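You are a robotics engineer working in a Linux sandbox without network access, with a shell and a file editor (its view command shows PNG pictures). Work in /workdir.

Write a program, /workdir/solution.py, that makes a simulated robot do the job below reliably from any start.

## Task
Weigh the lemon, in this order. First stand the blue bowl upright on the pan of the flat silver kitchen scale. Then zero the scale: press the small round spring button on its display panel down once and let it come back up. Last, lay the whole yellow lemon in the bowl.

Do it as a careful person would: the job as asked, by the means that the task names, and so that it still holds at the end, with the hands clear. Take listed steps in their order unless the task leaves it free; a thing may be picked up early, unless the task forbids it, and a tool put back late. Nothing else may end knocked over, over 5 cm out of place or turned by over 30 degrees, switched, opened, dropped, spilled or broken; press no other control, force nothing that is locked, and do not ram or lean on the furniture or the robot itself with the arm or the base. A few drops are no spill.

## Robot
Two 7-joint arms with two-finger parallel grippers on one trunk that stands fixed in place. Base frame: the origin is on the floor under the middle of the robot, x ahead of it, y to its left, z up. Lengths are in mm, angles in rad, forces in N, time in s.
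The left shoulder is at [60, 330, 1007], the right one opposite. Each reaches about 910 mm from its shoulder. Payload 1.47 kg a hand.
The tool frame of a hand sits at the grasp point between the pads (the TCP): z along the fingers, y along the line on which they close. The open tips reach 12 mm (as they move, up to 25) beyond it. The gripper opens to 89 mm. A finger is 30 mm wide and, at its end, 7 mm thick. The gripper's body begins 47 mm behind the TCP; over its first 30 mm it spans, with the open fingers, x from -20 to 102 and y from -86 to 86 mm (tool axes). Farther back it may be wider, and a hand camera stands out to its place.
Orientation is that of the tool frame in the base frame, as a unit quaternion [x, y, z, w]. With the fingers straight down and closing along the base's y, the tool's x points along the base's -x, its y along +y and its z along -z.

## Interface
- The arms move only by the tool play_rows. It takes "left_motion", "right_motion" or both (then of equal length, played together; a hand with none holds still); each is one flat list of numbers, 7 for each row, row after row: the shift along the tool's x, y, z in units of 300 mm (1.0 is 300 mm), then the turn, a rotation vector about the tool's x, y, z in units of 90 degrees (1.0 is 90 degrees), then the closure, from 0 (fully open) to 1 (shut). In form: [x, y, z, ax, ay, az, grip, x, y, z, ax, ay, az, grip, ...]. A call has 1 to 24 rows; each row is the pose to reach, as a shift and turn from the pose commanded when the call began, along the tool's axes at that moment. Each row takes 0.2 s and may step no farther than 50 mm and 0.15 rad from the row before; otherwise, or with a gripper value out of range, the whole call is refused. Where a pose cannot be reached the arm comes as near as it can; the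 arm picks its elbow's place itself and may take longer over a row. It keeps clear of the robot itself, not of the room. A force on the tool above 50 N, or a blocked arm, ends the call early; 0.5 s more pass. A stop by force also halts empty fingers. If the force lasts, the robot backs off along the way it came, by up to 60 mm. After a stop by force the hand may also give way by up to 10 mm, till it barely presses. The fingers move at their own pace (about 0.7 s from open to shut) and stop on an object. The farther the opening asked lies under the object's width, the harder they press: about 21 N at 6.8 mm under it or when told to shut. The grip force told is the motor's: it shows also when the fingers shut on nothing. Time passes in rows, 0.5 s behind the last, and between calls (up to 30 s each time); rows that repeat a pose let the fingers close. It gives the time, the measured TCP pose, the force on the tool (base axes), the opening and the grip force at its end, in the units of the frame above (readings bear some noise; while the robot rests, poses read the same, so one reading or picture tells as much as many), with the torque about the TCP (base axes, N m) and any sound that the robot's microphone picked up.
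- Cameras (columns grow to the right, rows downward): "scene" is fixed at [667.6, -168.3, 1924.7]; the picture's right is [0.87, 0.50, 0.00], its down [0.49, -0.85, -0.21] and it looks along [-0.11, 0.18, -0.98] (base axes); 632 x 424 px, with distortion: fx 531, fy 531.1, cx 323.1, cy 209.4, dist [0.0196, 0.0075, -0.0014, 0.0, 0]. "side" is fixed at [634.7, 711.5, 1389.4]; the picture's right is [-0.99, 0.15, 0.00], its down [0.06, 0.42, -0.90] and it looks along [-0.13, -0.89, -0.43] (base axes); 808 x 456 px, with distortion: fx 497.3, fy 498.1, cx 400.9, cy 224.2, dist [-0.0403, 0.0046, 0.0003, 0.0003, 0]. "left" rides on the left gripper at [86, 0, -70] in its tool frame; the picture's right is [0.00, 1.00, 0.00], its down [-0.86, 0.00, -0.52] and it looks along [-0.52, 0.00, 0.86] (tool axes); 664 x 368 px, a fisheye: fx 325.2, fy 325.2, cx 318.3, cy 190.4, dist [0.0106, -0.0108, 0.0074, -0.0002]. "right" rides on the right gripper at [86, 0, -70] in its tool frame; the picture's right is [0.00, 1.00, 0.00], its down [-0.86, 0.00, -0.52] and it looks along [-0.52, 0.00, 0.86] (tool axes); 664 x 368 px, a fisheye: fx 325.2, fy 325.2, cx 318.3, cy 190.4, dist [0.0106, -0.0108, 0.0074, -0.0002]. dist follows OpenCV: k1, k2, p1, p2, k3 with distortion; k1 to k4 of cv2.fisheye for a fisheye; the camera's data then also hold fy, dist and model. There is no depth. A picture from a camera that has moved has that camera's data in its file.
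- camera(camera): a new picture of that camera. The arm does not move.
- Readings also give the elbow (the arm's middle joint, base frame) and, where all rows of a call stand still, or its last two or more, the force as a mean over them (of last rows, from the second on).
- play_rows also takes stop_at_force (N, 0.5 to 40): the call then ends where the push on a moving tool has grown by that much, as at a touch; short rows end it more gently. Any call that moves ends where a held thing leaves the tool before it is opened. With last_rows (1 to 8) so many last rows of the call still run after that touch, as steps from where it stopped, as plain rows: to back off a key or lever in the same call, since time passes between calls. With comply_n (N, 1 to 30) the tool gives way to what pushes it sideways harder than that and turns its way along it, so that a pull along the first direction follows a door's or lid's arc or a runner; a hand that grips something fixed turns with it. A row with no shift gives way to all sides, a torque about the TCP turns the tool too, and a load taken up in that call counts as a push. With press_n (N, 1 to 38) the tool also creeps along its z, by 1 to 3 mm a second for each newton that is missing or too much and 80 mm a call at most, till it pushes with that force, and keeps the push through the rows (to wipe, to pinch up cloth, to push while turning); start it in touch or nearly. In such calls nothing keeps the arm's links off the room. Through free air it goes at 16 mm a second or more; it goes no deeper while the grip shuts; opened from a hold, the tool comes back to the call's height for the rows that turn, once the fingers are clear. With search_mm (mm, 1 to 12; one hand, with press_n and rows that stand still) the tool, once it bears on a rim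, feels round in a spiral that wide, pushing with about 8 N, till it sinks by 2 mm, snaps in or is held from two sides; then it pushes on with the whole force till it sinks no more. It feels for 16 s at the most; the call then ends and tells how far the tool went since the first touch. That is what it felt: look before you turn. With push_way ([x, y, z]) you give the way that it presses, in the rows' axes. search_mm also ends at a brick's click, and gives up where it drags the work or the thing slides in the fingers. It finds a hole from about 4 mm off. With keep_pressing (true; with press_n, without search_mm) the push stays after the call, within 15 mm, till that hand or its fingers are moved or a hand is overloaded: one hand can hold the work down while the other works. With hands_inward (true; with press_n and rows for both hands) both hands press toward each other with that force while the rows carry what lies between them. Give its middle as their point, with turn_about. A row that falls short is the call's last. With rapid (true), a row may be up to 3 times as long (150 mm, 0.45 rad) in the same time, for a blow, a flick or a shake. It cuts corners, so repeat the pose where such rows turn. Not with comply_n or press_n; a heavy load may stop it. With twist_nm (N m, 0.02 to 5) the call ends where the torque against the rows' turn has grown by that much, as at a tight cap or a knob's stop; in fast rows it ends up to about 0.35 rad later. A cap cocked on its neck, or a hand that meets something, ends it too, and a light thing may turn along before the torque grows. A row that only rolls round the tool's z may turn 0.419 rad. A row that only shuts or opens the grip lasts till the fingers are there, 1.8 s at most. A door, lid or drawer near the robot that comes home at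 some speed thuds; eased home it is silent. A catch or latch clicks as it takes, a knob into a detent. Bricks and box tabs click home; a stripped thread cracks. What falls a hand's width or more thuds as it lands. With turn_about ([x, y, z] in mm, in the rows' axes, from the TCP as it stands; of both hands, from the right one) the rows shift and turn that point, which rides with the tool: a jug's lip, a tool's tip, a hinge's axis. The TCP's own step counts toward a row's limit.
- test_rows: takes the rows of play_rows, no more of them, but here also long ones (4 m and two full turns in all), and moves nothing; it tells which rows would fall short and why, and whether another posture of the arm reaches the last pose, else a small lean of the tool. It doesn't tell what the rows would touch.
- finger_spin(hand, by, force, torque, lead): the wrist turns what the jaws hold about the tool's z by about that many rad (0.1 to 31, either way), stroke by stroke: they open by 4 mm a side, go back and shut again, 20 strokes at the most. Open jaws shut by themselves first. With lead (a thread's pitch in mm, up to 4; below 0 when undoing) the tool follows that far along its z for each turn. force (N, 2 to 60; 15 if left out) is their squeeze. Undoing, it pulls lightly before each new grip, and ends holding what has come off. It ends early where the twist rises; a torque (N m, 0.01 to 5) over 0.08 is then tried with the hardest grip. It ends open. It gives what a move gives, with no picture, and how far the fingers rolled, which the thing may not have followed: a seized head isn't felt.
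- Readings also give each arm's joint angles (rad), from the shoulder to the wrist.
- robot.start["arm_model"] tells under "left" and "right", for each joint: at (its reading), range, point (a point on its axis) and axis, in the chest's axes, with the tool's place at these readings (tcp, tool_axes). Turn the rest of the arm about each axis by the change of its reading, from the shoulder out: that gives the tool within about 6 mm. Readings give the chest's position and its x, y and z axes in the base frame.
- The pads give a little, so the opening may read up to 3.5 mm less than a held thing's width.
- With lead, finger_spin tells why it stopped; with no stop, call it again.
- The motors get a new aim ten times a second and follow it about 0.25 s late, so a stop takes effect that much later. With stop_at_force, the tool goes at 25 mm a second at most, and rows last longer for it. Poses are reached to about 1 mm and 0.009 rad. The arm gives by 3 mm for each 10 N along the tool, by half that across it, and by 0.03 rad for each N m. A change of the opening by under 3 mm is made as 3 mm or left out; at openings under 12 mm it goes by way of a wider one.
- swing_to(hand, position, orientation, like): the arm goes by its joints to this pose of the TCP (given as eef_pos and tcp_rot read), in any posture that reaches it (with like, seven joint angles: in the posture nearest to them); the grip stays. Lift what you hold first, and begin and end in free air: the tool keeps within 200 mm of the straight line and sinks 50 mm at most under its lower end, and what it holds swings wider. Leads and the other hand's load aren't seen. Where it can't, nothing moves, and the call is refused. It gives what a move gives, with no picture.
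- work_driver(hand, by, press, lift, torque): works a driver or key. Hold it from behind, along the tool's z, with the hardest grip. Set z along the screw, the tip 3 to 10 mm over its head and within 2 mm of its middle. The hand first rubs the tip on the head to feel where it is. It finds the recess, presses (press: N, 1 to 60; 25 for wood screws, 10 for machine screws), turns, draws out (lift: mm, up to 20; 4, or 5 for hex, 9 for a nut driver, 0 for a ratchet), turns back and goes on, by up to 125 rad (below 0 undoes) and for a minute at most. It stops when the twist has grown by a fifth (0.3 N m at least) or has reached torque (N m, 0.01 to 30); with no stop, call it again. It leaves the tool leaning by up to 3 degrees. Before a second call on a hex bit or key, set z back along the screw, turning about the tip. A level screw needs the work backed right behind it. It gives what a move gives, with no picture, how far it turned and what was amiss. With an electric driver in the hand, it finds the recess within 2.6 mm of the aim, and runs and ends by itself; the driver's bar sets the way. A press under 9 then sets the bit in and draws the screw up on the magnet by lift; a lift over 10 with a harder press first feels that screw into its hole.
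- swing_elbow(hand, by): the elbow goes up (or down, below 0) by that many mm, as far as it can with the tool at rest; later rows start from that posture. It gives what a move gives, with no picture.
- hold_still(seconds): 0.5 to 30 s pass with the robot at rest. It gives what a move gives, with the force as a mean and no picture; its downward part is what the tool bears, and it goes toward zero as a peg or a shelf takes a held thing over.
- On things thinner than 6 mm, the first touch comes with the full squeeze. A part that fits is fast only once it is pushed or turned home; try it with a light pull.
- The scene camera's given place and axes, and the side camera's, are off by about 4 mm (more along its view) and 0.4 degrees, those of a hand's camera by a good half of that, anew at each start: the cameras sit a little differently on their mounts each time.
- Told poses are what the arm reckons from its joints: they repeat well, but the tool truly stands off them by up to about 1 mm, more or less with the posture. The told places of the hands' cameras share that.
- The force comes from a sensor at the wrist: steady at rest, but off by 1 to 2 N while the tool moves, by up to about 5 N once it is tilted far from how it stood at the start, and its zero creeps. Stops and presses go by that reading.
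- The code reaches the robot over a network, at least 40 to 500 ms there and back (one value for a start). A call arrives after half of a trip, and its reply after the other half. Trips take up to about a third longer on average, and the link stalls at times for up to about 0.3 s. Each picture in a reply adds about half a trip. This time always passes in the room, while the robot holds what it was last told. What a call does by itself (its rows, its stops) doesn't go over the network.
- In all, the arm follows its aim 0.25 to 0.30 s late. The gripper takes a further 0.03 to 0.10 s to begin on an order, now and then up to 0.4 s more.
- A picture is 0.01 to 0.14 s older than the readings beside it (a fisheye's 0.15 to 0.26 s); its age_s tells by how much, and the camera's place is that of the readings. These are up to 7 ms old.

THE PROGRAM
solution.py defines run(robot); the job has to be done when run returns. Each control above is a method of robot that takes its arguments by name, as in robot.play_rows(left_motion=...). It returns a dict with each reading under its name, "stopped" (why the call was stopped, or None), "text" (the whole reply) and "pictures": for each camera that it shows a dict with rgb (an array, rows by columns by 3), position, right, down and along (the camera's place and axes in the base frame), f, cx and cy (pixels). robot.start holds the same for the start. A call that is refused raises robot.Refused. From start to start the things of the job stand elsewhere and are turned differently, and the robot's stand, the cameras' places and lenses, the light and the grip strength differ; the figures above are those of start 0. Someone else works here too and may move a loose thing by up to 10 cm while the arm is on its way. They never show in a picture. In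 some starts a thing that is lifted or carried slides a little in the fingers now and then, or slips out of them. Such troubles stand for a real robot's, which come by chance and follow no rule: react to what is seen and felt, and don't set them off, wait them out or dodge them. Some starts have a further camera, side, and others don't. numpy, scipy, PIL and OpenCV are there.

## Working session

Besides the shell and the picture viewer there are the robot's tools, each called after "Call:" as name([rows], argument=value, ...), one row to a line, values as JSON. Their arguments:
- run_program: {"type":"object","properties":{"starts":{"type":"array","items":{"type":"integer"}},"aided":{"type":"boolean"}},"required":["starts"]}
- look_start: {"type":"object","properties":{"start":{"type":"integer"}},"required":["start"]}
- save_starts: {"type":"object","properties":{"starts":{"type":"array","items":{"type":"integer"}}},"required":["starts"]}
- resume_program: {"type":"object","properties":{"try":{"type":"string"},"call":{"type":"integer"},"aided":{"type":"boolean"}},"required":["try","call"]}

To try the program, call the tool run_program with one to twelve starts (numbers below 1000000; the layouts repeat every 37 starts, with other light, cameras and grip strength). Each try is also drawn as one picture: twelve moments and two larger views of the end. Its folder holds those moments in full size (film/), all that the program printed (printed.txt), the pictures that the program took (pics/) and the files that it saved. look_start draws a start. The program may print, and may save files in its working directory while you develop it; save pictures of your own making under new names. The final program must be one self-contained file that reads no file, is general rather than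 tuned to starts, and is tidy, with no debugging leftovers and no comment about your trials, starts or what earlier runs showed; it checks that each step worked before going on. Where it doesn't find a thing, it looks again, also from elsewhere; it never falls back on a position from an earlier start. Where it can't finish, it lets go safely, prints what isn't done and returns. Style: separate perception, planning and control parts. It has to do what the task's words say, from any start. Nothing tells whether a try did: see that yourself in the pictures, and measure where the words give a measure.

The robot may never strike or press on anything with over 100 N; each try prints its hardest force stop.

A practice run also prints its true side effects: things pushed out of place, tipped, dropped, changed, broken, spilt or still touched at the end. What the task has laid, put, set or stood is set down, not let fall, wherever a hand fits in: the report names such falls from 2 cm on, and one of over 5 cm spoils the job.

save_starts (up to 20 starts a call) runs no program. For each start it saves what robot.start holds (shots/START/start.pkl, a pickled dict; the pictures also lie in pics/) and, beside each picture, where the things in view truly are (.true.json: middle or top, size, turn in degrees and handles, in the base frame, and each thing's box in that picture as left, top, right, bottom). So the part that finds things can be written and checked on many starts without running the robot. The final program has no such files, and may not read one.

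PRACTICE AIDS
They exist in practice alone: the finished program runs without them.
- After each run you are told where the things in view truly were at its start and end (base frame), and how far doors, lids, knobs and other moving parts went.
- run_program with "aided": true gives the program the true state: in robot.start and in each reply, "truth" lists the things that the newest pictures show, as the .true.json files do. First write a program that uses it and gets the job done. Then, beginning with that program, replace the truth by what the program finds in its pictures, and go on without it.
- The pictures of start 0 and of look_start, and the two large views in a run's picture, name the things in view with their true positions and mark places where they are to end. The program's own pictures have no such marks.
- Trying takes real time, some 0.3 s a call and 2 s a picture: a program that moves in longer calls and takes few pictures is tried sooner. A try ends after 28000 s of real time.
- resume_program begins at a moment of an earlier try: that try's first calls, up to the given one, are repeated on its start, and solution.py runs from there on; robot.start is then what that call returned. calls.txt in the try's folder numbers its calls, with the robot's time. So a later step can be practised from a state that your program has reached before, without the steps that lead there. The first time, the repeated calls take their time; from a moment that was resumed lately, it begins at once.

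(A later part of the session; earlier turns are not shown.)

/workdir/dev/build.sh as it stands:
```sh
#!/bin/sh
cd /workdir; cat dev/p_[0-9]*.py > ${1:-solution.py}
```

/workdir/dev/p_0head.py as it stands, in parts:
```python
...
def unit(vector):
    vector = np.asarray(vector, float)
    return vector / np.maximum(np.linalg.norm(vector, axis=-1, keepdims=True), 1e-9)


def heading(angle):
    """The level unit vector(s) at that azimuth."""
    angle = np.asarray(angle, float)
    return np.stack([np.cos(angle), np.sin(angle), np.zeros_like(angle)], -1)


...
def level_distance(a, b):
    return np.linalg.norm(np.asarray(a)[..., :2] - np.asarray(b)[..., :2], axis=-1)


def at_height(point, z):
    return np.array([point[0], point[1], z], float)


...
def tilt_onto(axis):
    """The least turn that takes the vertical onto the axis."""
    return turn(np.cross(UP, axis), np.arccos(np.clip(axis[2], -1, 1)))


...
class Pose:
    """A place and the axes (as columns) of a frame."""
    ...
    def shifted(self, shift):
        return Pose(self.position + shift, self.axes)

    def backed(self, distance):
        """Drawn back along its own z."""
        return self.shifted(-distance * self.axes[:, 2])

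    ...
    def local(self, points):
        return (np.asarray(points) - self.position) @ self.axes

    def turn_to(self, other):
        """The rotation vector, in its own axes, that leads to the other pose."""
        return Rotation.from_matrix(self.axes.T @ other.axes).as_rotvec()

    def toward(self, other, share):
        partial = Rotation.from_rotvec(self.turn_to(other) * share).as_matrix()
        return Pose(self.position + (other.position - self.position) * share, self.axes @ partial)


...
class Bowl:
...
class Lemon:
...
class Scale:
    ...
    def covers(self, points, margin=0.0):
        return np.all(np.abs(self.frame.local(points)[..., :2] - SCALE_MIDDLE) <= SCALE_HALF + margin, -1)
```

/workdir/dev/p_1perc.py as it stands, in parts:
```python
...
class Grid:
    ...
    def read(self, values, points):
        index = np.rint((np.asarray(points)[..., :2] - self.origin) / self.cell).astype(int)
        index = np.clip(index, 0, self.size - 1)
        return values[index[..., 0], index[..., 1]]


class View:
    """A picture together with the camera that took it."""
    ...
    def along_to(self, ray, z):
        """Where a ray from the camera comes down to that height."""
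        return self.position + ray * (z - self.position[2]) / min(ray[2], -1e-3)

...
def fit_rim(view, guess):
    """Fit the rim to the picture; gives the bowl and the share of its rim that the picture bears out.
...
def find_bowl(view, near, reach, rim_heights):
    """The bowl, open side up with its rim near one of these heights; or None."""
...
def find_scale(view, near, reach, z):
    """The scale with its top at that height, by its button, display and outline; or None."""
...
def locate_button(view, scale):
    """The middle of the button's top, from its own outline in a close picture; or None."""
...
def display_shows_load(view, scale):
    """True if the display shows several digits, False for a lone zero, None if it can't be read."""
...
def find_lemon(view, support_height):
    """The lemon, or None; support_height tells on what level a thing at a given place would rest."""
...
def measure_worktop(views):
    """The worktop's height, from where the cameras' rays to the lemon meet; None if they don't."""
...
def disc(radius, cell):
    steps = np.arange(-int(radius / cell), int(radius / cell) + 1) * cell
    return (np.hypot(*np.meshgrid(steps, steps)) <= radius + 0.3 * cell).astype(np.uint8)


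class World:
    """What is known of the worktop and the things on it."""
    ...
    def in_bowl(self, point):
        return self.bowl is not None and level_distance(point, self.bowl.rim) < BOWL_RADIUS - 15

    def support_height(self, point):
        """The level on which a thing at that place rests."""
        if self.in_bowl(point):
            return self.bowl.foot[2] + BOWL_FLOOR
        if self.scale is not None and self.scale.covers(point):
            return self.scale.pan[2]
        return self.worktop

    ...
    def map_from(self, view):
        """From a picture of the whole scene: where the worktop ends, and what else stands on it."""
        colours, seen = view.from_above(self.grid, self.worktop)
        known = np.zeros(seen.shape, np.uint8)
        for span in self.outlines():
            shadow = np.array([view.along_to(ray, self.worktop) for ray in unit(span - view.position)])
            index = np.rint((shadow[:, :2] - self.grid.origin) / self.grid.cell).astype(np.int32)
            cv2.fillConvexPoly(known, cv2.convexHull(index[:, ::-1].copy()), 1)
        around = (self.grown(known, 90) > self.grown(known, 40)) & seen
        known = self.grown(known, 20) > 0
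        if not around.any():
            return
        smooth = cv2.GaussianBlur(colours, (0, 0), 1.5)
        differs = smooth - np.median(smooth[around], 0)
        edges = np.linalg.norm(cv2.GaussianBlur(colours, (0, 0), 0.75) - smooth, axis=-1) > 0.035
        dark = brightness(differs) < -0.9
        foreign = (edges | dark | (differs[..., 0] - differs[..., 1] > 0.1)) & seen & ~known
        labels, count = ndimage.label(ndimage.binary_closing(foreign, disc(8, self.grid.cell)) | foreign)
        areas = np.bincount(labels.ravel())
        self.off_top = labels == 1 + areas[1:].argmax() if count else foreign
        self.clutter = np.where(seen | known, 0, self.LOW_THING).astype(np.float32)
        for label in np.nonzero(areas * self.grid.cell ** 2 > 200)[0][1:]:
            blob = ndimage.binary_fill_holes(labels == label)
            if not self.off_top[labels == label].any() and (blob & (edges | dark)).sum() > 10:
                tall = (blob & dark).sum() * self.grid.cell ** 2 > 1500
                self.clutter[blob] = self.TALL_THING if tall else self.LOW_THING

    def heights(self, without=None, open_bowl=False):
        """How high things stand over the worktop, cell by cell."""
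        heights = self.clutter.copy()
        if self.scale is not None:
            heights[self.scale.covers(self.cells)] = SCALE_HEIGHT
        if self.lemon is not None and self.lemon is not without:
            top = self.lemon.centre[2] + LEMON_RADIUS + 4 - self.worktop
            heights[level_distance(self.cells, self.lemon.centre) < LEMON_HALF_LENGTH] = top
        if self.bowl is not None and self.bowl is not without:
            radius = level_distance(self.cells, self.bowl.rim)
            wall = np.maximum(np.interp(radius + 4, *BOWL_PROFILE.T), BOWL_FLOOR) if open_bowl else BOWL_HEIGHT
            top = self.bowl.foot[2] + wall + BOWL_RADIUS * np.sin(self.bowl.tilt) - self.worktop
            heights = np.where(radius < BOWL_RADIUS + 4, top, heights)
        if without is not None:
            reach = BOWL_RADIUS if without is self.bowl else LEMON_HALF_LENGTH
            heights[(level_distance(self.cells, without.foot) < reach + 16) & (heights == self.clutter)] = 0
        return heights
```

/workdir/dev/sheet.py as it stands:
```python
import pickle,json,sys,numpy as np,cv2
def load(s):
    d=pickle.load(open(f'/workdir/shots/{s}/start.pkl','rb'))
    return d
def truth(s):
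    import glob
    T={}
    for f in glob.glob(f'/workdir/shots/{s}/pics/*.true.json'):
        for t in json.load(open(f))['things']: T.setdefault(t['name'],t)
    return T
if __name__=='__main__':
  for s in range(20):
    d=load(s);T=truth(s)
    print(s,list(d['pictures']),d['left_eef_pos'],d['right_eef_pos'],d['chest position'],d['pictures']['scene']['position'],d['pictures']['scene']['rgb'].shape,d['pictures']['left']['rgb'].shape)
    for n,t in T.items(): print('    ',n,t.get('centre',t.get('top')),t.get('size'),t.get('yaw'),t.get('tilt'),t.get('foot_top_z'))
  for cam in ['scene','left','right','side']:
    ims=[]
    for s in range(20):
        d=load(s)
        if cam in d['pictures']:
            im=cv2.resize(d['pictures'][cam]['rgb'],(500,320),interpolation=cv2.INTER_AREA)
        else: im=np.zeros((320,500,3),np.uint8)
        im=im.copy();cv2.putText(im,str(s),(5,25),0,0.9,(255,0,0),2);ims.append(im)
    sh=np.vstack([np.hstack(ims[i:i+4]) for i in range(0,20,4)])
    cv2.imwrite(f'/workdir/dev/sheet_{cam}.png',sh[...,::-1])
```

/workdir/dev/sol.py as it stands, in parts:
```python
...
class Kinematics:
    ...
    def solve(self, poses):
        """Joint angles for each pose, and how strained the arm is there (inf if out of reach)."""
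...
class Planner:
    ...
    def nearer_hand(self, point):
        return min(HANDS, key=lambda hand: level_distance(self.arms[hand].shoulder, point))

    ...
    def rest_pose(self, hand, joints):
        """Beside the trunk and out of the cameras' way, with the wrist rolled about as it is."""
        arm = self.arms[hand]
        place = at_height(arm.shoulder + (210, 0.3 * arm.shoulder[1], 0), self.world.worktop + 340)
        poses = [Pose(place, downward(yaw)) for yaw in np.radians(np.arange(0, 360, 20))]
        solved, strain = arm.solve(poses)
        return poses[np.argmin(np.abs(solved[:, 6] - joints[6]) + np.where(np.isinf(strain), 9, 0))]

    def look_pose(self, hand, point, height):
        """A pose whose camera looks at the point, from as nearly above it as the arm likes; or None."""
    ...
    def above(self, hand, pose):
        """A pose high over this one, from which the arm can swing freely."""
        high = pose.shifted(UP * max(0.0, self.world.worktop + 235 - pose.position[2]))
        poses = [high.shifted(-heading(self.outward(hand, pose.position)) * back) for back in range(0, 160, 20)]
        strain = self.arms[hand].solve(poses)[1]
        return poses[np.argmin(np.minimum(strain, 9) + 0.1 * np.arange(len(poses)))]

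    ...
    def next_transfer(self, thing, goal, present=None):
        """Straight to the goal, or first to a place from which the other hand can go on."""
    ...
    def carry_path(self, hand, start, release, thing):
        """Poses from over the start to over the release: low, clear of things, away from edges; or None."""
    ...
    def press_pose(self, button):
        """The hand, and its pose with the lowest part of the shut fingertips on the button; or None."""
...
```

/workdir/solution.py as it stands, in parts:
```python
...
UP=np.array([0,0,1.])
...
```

View /workdir/dev/z.png

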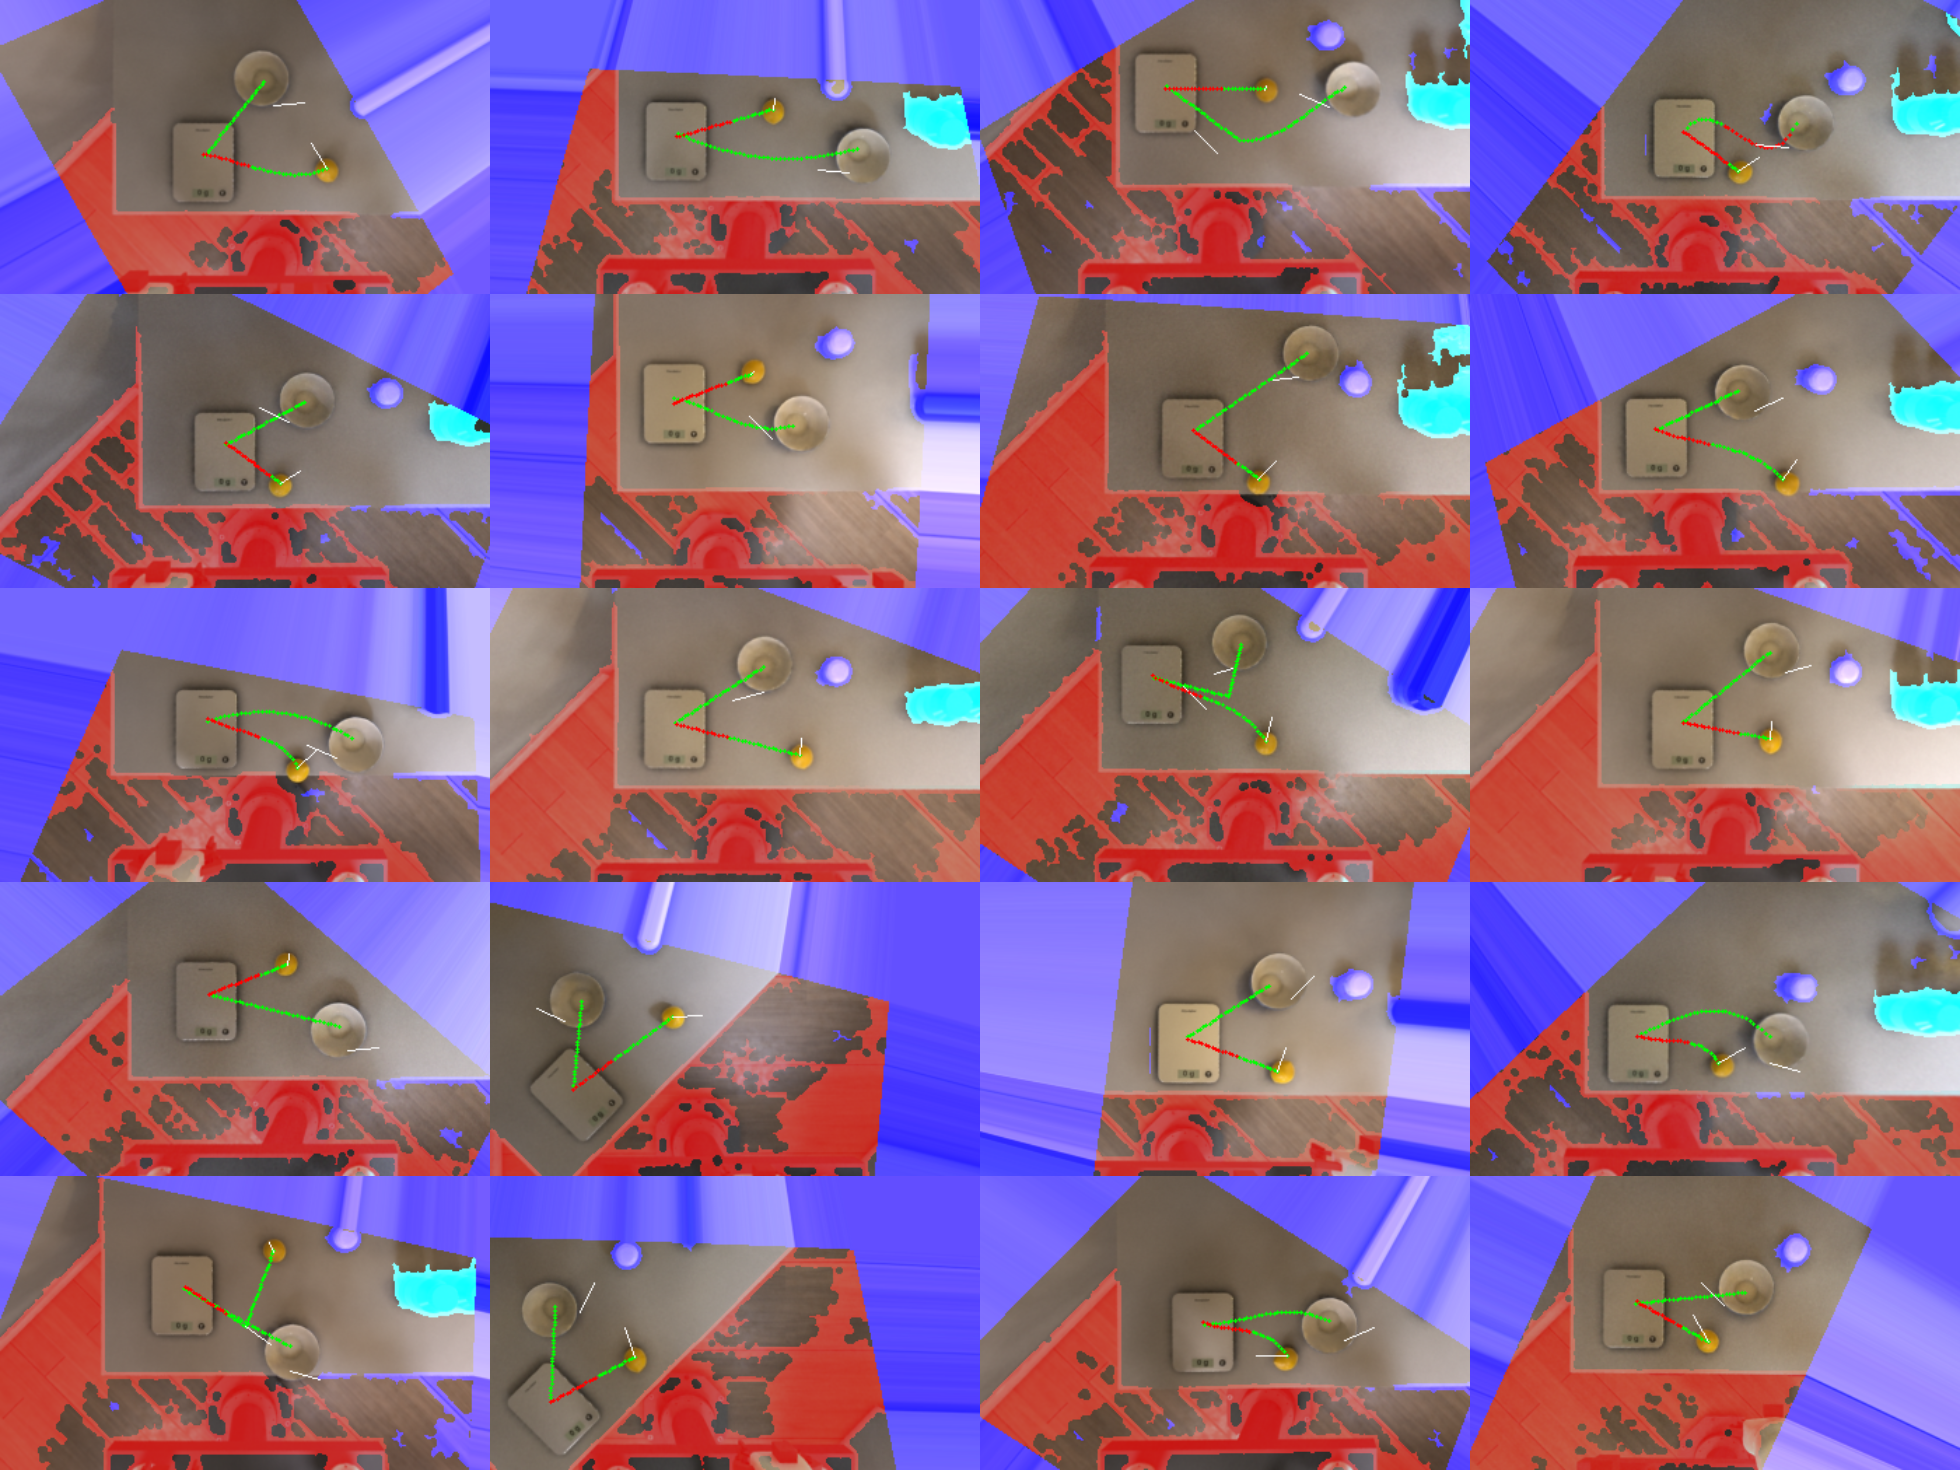

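```bash
cd /workdir; python3 - <<'E'
p='dev/p_1perc.py'; s=open(p).read()
a=s.index("        foreign = (edges | dark"); b=s.index("    def heights(self")
s=s[:a]+'''        foreign = (edges | dark | (differs[..., 0] - differs[..., 1] > 0.06)) & seen & ~known
        labels, count = ndimage.label(ndimage.binary_closing(foreign, disc(8, self.grid.cell)) | foreign)
        floor = 1 + np.bincount(labels.ravel(), minlength=2)[1:].argmax()
        self.off_top = ndimage.binary_fill_holes(labels == floor)
        self.clutter = np.where(seen | known, 0, self.LOW_THING).astype(np.float32)
        for label in range(1, count + 1):
            blob = (labels == label) & ~self.off_top
            cells = np.argwhere(blob & (edges | dark))[:, ::-1].astype(np.int32)
            if len(cells) < 10 or min(cv2.minAreaRect(cells)[1]) * self.grid.cell < 24:
                continue
            if (blob & dark).sum() * self.grid.cell ** 2 > 1500:
                self.clutter[ndimage.binary_fill_holes(blob)] = self.TALL_THING
            elif np.ptp(cells, axis=0).max() * self.grid.cell < 200:
                cv2.fillConvexPoly(self.clutter, cv2.convexHull(cells), self.LOW_THING)

'''+s[b:]
open(p,'w').write(s)
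E
cat > dev/p_3ctl.py <<'E'

# ======================================================================================
# Control
# ======================================================================================

class Hands:
    """Moves the arms and keeps their newest readings."""

    ROW_TURN = 0.11                         # the most that a row turns
    CRUISE_ROWS = 20                        # of one call, leaving rows for starting and stopping gently

    def __init__(self, robot, planner):
        self.robot, self.planner = robot, planner
        self.reading = robot.start
        self.closure = {hand: 0.0 for hand in HANDS}
        self.resting = set()

    def pose(self, hand):
        return Pose(np.array(self.reading[f"{hand}_eef_pos"]),
                    Rotation.from_quat(self.reading[f"{hand}_tcp_rot"]).as_matrix())

    def opening(self, hand):
        return self.reading[f"{hand}_opening"]

    def heard(self, sound):
        return any(line.startswith("heard") and sound in line for line in self.reading["text"].splitlines())

    def upward_force(self, hand):
        """Measured at rest."""
        self.reading = self.robot.hold_still(seconds=0.5)
        return self.reading[f"{hand}_contact_force"][2]

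    def picture(self, camera):
        self.reading = self.robot.hold_still(seconds=0.5)
        return View(self.robot.camera(camera=camera)["pictures"][camera])

    def play(self, hand, poses, **options):
        """One call with a row for each pose; True if it ran to its end."""
        start = self.pose(hand)
        rows = [np.r_[start.local(pose.position) / 300, start.turn_to(pose) / (np.pi / 2), self.closure[hand]]
                for pose in poses]
        self.resting.discard(hand)
        self.reading = self.robot.play_rows(**{f"{hand}_motion": np.ravel(rows).tolist()}, **options)
        return not self.reading["stopped"]

    def follow(self, hand, path, pace=40.0, **options):
        """Go through the poses at so many mm a row, starting and stopping gently; True on arrival."""
        path = [self.pose(hand), *path]
        rows = [max(np.linalg.norm(b.position - a.position) / pace, np.linalg.norm(a.turn_to(b)) / self.ROW_TURN, 1e-6)
                for a, b in zip(path, path[1:])]
        marks = np.r_[0, np.cumsum(rows)]
        stages = np.linspace(0, marks[-1], int(marks[-1] / self.CRUISE_ROWS) + 2)
        for begin, end in zip(stages, stages[1:]):
            count = int(np.ceil(end - begin)) + 2
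            speeds = np.minimum(np.minimum(np.arange(1, count + 1), np.arange(count, 0, -1)), 3)
            places = np.interp(begin + (end - begin) * np.cumsum(speeds) / speeds.sum(), marks, np.arange(len(path)))
            legs = np.minimum(places.astype(int), len(path) - 2)
            if not self.play(hand, [path[i].toward(path[i + 1], at - i) for i, at in zip(legs, places)], **options):
                return False
        return np.linalg.norm(self.pose(hand).position - path[-1].position) < 8

    def set_opening(self, hand, opening):
        """Open or shut the fingers where the hand stands."""
        self.closure[hand] = float(np.clip(1 - opening / FULL_OPENING, 0, 1))
        self.play(hand, [self.pose(hand)] * 3)

    def swing(self, hand, pose):
        """Through free air to the pose: by the joints, or in a straight line if that is refused."""
        joints = self.planner.arms[hand].solve([pose])[0][0]
        self.resting.discard(hand)
        try:
            self.reading = self.robot.swing_to(hand=hand, position=pose.position.tolist(), like=joints.tolist(),
                                               orientation=Rotation.from_matrix(pose.axes).as_quat().tolist())
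        except self.robot.Refused:
            return self.follow(hand, [pose])
        return not self.reading["stopped"]

    def rise(self, hand):
        here = self.pose(hand)
        high = self.planner.above(hand, here)
        return np.linalg.norm(high.position - here.position) < 30 or self.follow(hand, [high])

    def rest(self, *hands):
        for hand in hands:
            if hand not in self.resting:
                self.rise(hand)
                if self.swing(hand, self.planner.rest_pose(hand, self.reading[f"{hand}_joint angles"])):
                    self.resting.add(hand)

    def travel(self, hand, pose):
        """Bring an empty hand to a pose over the things, with the other arm out of the way."""
        self.rest(*(other for other in HANDS if other != hand))
        here = self.pose(hand)
        if level_distance(here.position, pose.position) > 60 or np.linalg.norm(here.turn_to(pose)) > 0.5:
            if not (self.rise(hand) and self.swing(hand, self.planner.above(hand, pose))):
                return False
        return self.follow(hand, [pose])

    def lower_until_borne(self, hand, lowest):
        """Lower what the hand holds until something bears it; False if nothing does down to that height."""
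        hanging = self.upward_force(hand)
        for _ in range(6):
            here = self.pose(hand)
            ended = self.follow(hand, [Pose(at_height(here.position, lowest), here.axes)], 2.0, stop_at_force=2.5)
            self.play(hand, [self.pose(hand).shifted(-1.5 * UP)] * 2)
            if self.upward_force(hand) - hanging > 1.5:
                return True
            if ended:
                break
        return False

    def press_once(self, hand, limit):
        """Push down in short steps that never ease off, to the end of a button's travel, then lift off.

        Gives whether a click was heard, or None if nothing was touched.
        """
        free, top = self.upward_force(hand), self.pose(hand)
        force, clicked, trace = 0.0, False, []
        while force < limit and top.position[2] - self.pose(hand).position[2] < 20:
            was_clicked = clicked
            self.play(hand, [self.pose(hand).shifted(-1.5 * UP)] * 3)
            clicked = clicked or self.heard("click")
            force = self.reading[f"{hand}_contact_force"][2] - free
            trace.append((self.pose(hand).position[2], force))
            solid = len(trace) > 2 and trace[-3][0] - trace[-1][0] < 0.5 and force - trace[-3][1] > 5
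            if clicked and force > 4 and (was_clicked or solid):
                break
            if solid and limit < 20:
                break
        self.follow(hand, [top.shifted(10 * UP)], 8.0)
        return clicked if force > 1.5 else None

E
cat > dev/p_4job.py <<'E'

# ======================================================================================
# The job
# ======================================================================================

class Unfinished(Exception):
    """The job cannot go on."""


class Job:
    LOOK_HEIGHT = {"bowl": 230.0, "lemon": 210.0, "scale": 300.0}
    HELD_OPENING = {"bowl": (2.0, 28.0), "lemon": (42.0, 82.0)}
    TRIES = 14

    def __init__(self, robot):
        self.start_views = [View(picture) for picture in robot.start["pictures"].values()]
        measured = measure_worktop(self.start_views)
        differs = measured is not None and abs(measured - STANDARD_WORKTOP) > 25
        self.world = World(measured if differs else STANDARD_WORKTOP)
        self.planner = Planner(robot.start, self.world)
        self.hands = Hands(robot, self.planner)
        self.holding = None                 # the hand and the name of what it holds
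        self.zeroed = False
        self.presses = 0

    # ---- looking ----------------------------------------------------------------------

    def detect(self, name, view, near, reach):
        """Look for a thing in a picture and note it in the world if it is there."""
        world = self.world
        if name == "scale":
            found = find_scale(view, near, reach, world.worktop + SCALE_HEIGHT)
        elif name == "bowl":
            found = find_bowl(view, near, reach, world.worktop + BOWL_HEIGHT + np.array([0, SCALE_HEIGHT]))
        else:
            found = find_lemon(view, world.support_height)
        if found is not None:
            setattr(world, name, found)
        return found

    def look_down(self, hand, point, height):
        """A picture of the point from the hand's camera above it; None if the hand can't get there."""
        pose = self.planner.look_pose(hand, point, height)
        if pose is None or not self.hands.travel(hand, pose):
            return None
        if self.hands.opening(hand) < FULL_OPENING - 5:
            self.hands.set_opening(hand, FULL_OPENING)
        return self.hands.picture(hand)

    def search(self, name, last_seen):
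        """Look for a thing with the hands' cameras: where it was last, then all over the worktop."""
        world = self.world
        places = [at_height(heading(way) * reach, world.worktop)
                  for reach in (620, 820) for way in np.radians([0, 25, -25, 50, -50])]
        for place in ([] if last_seen is None else [at_height(last_seen, world.worktop)]) + places:
            view = self.look_down(self.planner.nearer_hand(place), place, 360)
            if view is not None and self.detect(name, view, place, 300) is not None:
                return
        raise Unfinished(f"the {name} is nowhere to be seen")

    def survey(self):
        """Find all three things anew, with the arms out of the way."""
        world = self.world
        self.hands.rest(*HANDS)
        view = self.hands.picture("scene")
        last_seen = {"scale": world.scale and world.scale.pan, "bowl": world.bowl and world.bowl.rim,
                     "lemon": world.lemon and world.lemon.centre}
        world.scale = world.bowl = world.lemon = None
        for name in last_seen:
            if self.detect(name, view, np.array([600.0, 50.0, world.worktop]), 650) is None:
                self.search(name, last_seen[name])
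            elif name == "bowl":
                self.stand_bowl(view)
        world.map_from(view)

    def stand_bowl(self, view):
        """A far picture doesn't tell the bowl's height: take it from what the bowl stands on."""
        world = self.world
        base = world.scale.pan[2] if world.scale.covers(world.bowl.rim) else world.worktop
        world.bowl = Bowl(view.along_to(unit(world.bowl.rim - view.position), base + BOWL_HEIGHT), UP)

    def inspect_scale(self, hand):
        """A close look at the scale and the bowl on it; gives the picture, or None if the scale isn't there."""
        point = self.world.scale.place((-40, -10))
        view = self.look_down(hand, point, self.LOOK_HEIGHT["scale"])
        if view is None or self.detect("scale", view, point, 150) is None:
            return None
        return view

    def bowl_on_pan(self, tolerance):
        bowl, pan = self.world.bowl, self.world.scale.pan
        return level_distance(bowl.foot, pan) < tolerance and abs(bowl.foot[2] - pan[2]) < 11 and bowl.tilt < 0.12

    def check_scale(self, hand):
        """Look closely at the scale; gives the picture if the bowl is seen standing well on the pan."""
        view = self.inspect_scale(hand)
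        if view is None or self.detect("bowl", view, self.world.scale.pan, 150) is None:
            return None
        return view if self.bowl_on_pan(28 if self.zeroed else 16) else None

    # ---- taking a thing somewhere -----------------------------------------------------

    def goal_of(self, name):
        world = self.world
        return world.scale.pan if name == "bowl" else world.bowl.foot + UP * BOWL_FLOOR

    def plan(self, name, present=None):
        plan = self.planner.next_transfer(getattr(self.world, name), self.goal_of(name), present)
        if plan is None:
            raise Unfinished(f"no arm can take the {name} to its place")
        return plan

    def look_again(self, name, hand):
        """How the thing's place differs from the one known, in a picture from where the hand is; or None."""
        before = getattr(self.world, name)
        seen = self.detect(name, self.hands.picture(hand), before.foot, 140)
        if seen is None:
            return None
        if name == "lemon":
            seen.long_way = before.long_way
        return seen.foot - before.foot

    def reach_for(self, name):
        """Bring the open fingers round the thing, looking on the way; gives the plan, or None."""
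        world, hands = self.world, self.hands
        plan = self.plan(name)
        if name == "bowl" and world.scale.covers(plan.goal) and self.inspect_scale(plan.hand) is None:
            return None
        for _ in range(4):
            place = getattr(world, name).foot + UP * (BOWL_HEIGHT if name == "bowl" else LEMON_RADIUS)
            view = self.look_down(plan.hand, place, self.LOOK_HEIGHT[name])
            if view is None or self.detect(name, view, place, 140) is None:
                return None
            plan = self.plan(name, (plan.hand, plan.grasp))
            hand = plan.hand
            if not hands.travel(hand, plan.grasp.backed(LOOK_BACK)):
                return None
            hands.set_opening(hand, BOWL_OPENING if name == "bowl" else FULL_OPENING)
            for back in (55.0, 0.0):
                shift = self.look_again(name, hand)
                trace("look", name, shift)
                if shift is None or np.linalg.norm(shift) > 12:
                    break
                plan.grasp = plan.grasp.shifted(shift)
                guard = {} if back else {"stop_at_force": 6.0}
                if not hands.follow(hand, [plan.grasp.backed(back)], 20.0 if back else 5.0, **guard):
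                    break
            else:
                return plan
            hands.follow(hand, [plan.grasp.backed(LOOK_BACK)], 20.0)
        return None

    def holds(self, hand, name):
        low, high = self.HELD_OPENING[name]
        return low < self.hands.opening(hand) < high

    def move_held(self, name, before):
        """Note that the held thing has come along with the hand since that pose, and see how it now sits."""
        world, hand = self.world, self.holding[0]
        now = self.hands.pose(hand)
        if name == "lemon":
            world.lemon = Lemon(now.place(before.local(world.lemon.centre)), world.lemon.long_way)
            return
        world.bowl = Bowl(now.place(before.local(world.bowl.rim)), now.axes @ before.axes.T @ world.bowl.axis)
        seen, support = fit_rim(self.hands.picture(hand), world.bowl)
        trace("held", seen.rim - world.bowl.rim, np.degrees(seen.tilt), support)
        if support > 0.55:
            world.bowl = seen

    def release_pose(self, name, plan):
        """The planned release, corrected for how the thing sits in the fingers."""
        thing, here = getattr(self.world, name), self.hands.pose(plan.hand)
        axes = plan.release.axes
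        if name == "bowl":
            upright = tilt_onto(axes @ here.axes.T @ thing.axis).T @ axes
            level = Pose(plan.goal - upright @ here.local(thing.foot) + UP * 30, upright)
            if thing.tilt > 0.04 and np.isfinite(self.planner.arms[plan.hand].solve([level])[1][0]):
                axes = upright
            return Pose(plan.goal - axes @ here.local(thing.foot), axes)
        return Pose(plan.goal + UP * LEMON_RADIUS - axes @ here.local(thing.centre), axes)

    def carry(self, name, plan):
        """Lift the held thing and take it to just over its goal; False if that fails."""
        hands, hand = self.hands, plan.hand
        before = hands.pose(hand)
        if not (hands.follow(hand, [before.shifted(UP * (CARRY_GAP + 5))], 10.0) and self.holds(hand, name)):
            return False
        self.move_held(name, before)
        before = hands.pose(hand)
        path = self.planner.carry_path(hand, before, self.release_pose(name, plan), getattr(self.world, name))
        if path is None:
            return False
        arrived = hands.follow(hand, path, 25.0)
        self.move_held(name, before)
        if not (arrived and self.holds(hand, name)):
            return False
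        before = hands.pose(hand)
        release = self.release_pose(name, plan)
        arrived = hands.follow(hand, [Pose(at_height(release.position, before.position[2]), release.axes),
                                      release.shifted(UP * CARRY_GAP)], 15.0)
        self.move_held(name, before)
        return arrived and self.holds(hand, name)

    def set_down(self):
        """Lower what is held until it is borne, open the fingers and draw the hand back."""
        hands, (hand, name) = self.hands, self.holding
        if self.holds(hand, name):
            foot = getattr(self.world, name).foot
            base = self.world.worktop if name == "bowl" else self.world.support_height(foot)
            borne = hands.lower_until_borne(hand, hands.pose(hand).position[2] - (foot[2] - base) - 12)
            trace("borne", borne)
        if self.holds(hand, name):
            hands.set_opening(hand, BOWL_OPENING if name == "bowl" else hands.opening(hand) + 12)
        self.holding = None
        hands.follow(hand, [hands.pose(hand).backed(80)], 15.0)

    def bring(self, name):
        """One go at taking the thing to its goal, or toward it; gives the hand if it was set down there."""
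        plan = self.reach_for(name)
        if plan is None:
            print(f"The {name} was not where it had been seen; looking again.")
            return None
        trace("plan", plan.hand, plan.cost, plan.goal)
        self.hands.set_opening(plan.hand, 0)
        if not self.holds(plan.hand, name):
            print(f"The fingers missed the {name}; trying again.")
            self.hands.set_opening(plan.hand, BOWL_OPENING if name == "bowl" else FULL_OPENING)
            self.hands.follow(plan.hand, [plan.grasp.backed(LOOK_BACK)], 15.0)
            return None
        self.holding = (plan.hand, name)
        arrived = self.carry(name, plan)
        if not self.holds(plan.hand, name):
            print(f"The {name} slipped out of the fingers; looking for it.")
        self.set_down()
        return plan.hand if arrived and self.world.scale.covers(plan.goal) else None

    # ---- zeroing ----------------------------------------------------------------------

    def zero_scale(self, view):
        """Press the button once, given a close picture of the scale, and read the display."""
        world, hands = self.world, self.hands
        button = locate_button(view, world.scale)
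        button = world.scale.button if button is None else button
        found = self.planner.press_pose(button)
        if found is None:
            raise Unfinished("no arm reaches the scale's button")
        hand, pose = found
        if not hands.travel(hand, pose.backed(75)):
            return
        hands.set_opening(hand, 0)
        view = hands.picture(hand)
        seen = self.detect("scale", view, button, 120) and locate_button(view, world.scale)
        trace("button", button, seen)
        if seen is not None:
            if level_distance(seen, button) > 10:
                return
            pose = pose.shifted(at_height(seen - button, 0))
        if not hands.follow(hand, [pose.backed(25), pose.shifted(UP * 7)], 12.0):
            return
        self.presses += 1
        clicked = hands.press_once(hand, 14.0 if self.presses == 1 else 38.0)
        hands.follow(hand, [pose.backed(75)], 20.0)
        view = self.inspect_scale(hand)
        loaded = view and display_shows_load(view, world.scale)
        trace("pressed", clicked, loaded)
        self.zeroed = bool(clicked) if loaded is None else not loaded
        if not self.zeroed and self.presses >= 3:
            raise Unfinished("the scale's button does not zero it")

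    # ---- the whole --------------------------------------------------------------------

    def step(self):
        """Do what comes next, going by what is seen; gives whether all is done. Ends with the world known."""
        world = self.world
        view = self.check_scale(self.planner.nearer_hand(world.scale.pan)) if self.bowl_on_pan(45) else None
        if view is None:
            if self.bring("bowl") is None:
                self.survey()
            else:
                world.bowl = Bowl(world.scale.pan + UP * BOWL_HEIGHT, UP)
        elif not self.zeroed:
            self.zero_scale(view)
        else:
            seen = self.detect("lemon", view, world.bowl.rim, 150)
            if seen is not None and world.in_bowl(seen.centre):
                trace("final", display_shows_load(view, world.scale))
                return True
            if world.in_bowl(world.lemon.centre) or self.bring("lemon") is None:
                self.survey()
        return False

    def do(self):
        self.survey()
        for _ in range(self.TRIES):
            if self.step():
                return
        raise Unfinished("too many tries went wrong")

    def steps_left(self):
        world = self.world
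        placed = world.scale is not None and world.bowl is not None and self.bowl_on_pan(45)
        return [step for step, done in (("standing the bowl on the scale", placed), ("zeroing the scale", self.zeroed),
                                        ("laying the lemon in the bowl", False)) if not done]


def run(robot):
    job = Job(robot)
    try:
        job.do()
        print("Done: the bowl stands on the zeroed scale with the lemon in it.")
    except (Unfinished, robot.Refused) as trouble:
        print(f"Not done: {', '.join(job.steps_left())} ({trouble}).")
        if job.holding is not None:
            job.set_down()
    job.hands.rest(*HANDS)
E
cat > dev/p_9dbg.py <<'E'


# DEV ONLY
def trace(*a):
    np.set_printoptions(precision=1, suppress=True)
    print("  #", *[round(float(x), 2) if isinstance(x, (float, np.floating)) else x for x in a])


_run = run


class Spy:
    def __init__(s, r):
        s.r = r; s.start = r.start; s.Refused = r.Refused

    def __getattr__(s, n):
        def f(**k):
            try:
                o = getattr(s.r, n)(**k)
            except s.r.Refused as e:
                print("  ! refused", n, e); raise
            if n in ("play_rows", "swing_to"):
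                h = k.get("hand") or ("left" if "left_motion" in k else "right")
                extra = [l for l in o["text"].splitlines() if not l.startswith(("left", "right", "chest", "t:", "truth"))]
                print(f"  . {o['t']} {n[:5]} {h[0]} {o[h+'_eef_pos']} F{o[h+'_contact_force']} o{o[h+'_opening']}", *[e[:110] for e in extra])
            return o
        return f


def run(robot):
    _run(Spy(robot))
E
dev/build.sh; python3 -c "import solution"
```

```text
(no output)
```

Call:
run_program(starts=[0])

```text
start 0: the program ran to its end; ended at 181 s after 119 calls; force stops 0; side effects: none; picture: runs/003_start0/film.png
truly, at the start (base frame, mm): cereal bowl middle [810.0, -59.0, 949.0], turned 57.0 degrees; kitchen scale pan top [601.0, 110.0, 933.0], turned -90.0 degrees; kitchen scale tare button middle [497.0, 55.0, 934.0], slid to -0.0 (shut 0.0, open 2.0); lemon middle [562.0, -234.0, 941.0], turned 144.0 degrees; kitchen scale middle [583.0, 110.0, 924.0], turned -90.0 degrees
truly, at the end (base frame, mm): cereal bowl middle [598.0, 113.0, 967.0], turned 79.0 degrees; kitchen scale pan top [601.0, 110.0, 933.0], turned -90.0 degrees; kitchen scale tare button middle [497.0, 55.0, 934.0], slid to -0.0 (shut 0.0, open 2.0); lemon middle [602.0, 122.0, 969.0], turned 149.0 degrees; green jar lid middle [670.0, -515.0, 1075.0], turned -82.0 degrees
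truly, parts that move: kitchen scale tare button slides from 0 (shut) to 2 (open) mm: -0 at the start, -0 to 2 on the way, -0 at the end; baking drawer slides from 0 (shut) to 400 (open) mm: 0 at the start, 0 to 0 on the way, 0 at the end; dial turns from 0 (shut) to 355 (open) degrees: 0 at the start, 0 to 0 on the way, 0 at the end; pantry drawer slides from 0 (shut) to 400 (open) mm: 0 at the start, 0 to 0 on the way, 0 at the end
.1, 0.2, 1.4] o0.0
  . 108.0 play_ l [500.2, 53.2, 958.2] F[-0.2, 0.4, 2.3] o0.0 heard: click
  . 109.2 play_ l [500.2, 53.2, 958.0] F[-0.8, 0.7, 3.9] o0.0
  . 110.5 play_ l [500.2, 53.2, 958.0] F[-1.5, 1.5, 5.7] o0.0
  . 112.1 play_ l [499.7, 54.0, 972.4] F[-0.1, 0.1, 0.0] o0.0
  . 113.9 play_ l [500.2, 53.5, 1034.4] F[-0.1, 0.3, -0.2] o0.0
  . 115.5 play_ l [499.9, 52.6, 1150.0] F[0.1, 0.1, -0.2] o0.0
  . 118.3 swing l [529.4, 114.6, 1150.1] F[0.0, 0.4, -0.4] o0.0
  . 119.5 play_ l [529.6, 114.1, 1128.4] F[0.0, 0.3, -0.1] o0.0
  . 121.5 play_ l [529.7, 114.1, 1129.0] F[0.1, 0.3, -0.3] o88.5
  # pressed True False
  . 124.0 play_ l [527.1, 120.3, 1128.4] F[0.6, 0.2, 0.1] o88.5
  . 128.7 swing l [269.5, 429.0, 1255.2] F[0.1, 0.1, -0.4] o88.5
  . 132.1 swing r [525.3, -233.8, 1150.3] F[-0.1, -0.1, -0.1] o44.5
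  . 133.7 play_ r [525.6, -234.0, 1050.5] F[-0.3, 0.3, -0.2] o44.5
  . 135.3 play_ r [525.5, -234.0, 1050.6] F[-0.3, 0.3, 0.1] o88.5
  . 138.9 play_ r [524.7, -234.1, 1150.0] F[-0.1, 0.7, -0.3] o88.5
  . 140.6 swing r [560.8, -232.9, 1150.7] F[-0.8, 0.1, -0.5] o88.5
  . 142.2 play_ r [561.5, -233.1, 1058.2] F[-0.4, 0.6, 0.1] o88.5
  . 143.4 play_ r [561.5, -233.2, 1058.5] F[-0.5, 0.7, 0.0] o88.5
  # look lemon [1.9 1.6 0. ]
  . 146.4 play_ r [562.4, -231.0, 1004.0] F[-0.6, 1.2, -0.4] o88.5
  # look lemon [1.1 0.7 0. ]
  . 150.8 play_ r [563.6, -230.8, 948.9] F[-0.3, 0.4, -0.4] o88.5
  # plan right 3.23 [601.4 118.9 941.8]
  . 152.4 play_ r [563.8, -231.1, 949.9] F[-0.9, 0.3, 2.1] o56.6
  . 154.0 play_ r [564.0, -230.8, 974.3] F[-0.8, 0.7, -1.3] o56.6
  . 158.5 play_ r [601.7, 116.7, 1061.0] F[-0.5, 0.4, -1.4] o56.6
  . 160.5 play_ r [599.5, 117.3, 995.2] F[-0.9, 0.0, -1.0] o56.6
  . 164.7 play_ r [599.9, 117.7, 978.3] F[-0.3, 0.2, 0.0] o56.6 stopped in row 13 (right hand): the force on the tool changed by as much as was asked; the commanded pose now 
  . 165.7 play_ r [599.0, 117.6, 978.5] F[0.5, 0.7, 1.9] o56.6
  # borne True
  . 168.2 play_ r [599.4, 117.6, 976.9] F[-0.4, 0.4, 0.0] o68.4
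  . 170.4 play_ r [576.2, 97.9, 1051.3] F[-0.5, 0.0, -0.4] o68.8
  . 172.0 play_ r [561.1, 85.5, 1149.4] F[-0.3, -0.4, 0.6] o68.4
  . 174.0 swing r [269.8, -429.7, 1255.6] F[-0.4, 0.4, -0.5] o68.8
  . 176.1 swing l [526.9, 120.4, 1149.5] F[0.4, 0.4, -0.8] o88.5
  . 177.3 play_ l [526.9, 120.2, 1128.6] F[0.4, 0.1, -0.4] o88.5
  # final True
Done: the bowl stands on the zeroed scale with the lemon in it.
  . 181.0 swing l [269.1, 429.3, 1255.1] F[0.4, 0.2, -0.3] o88.5
```

```bash
cd /workdir && wc -l dev/p_*.py && ls runs
```

```text
  159 dev/p_0head.py
  463 dev/p_1perc.py
  322 dev/p_2plan.py
  132 dev/p_3ctl.py
  315 dev/p_4job.py
   31 dev/p_9dbg.py
 1422 total
002_start0
003_start0
```

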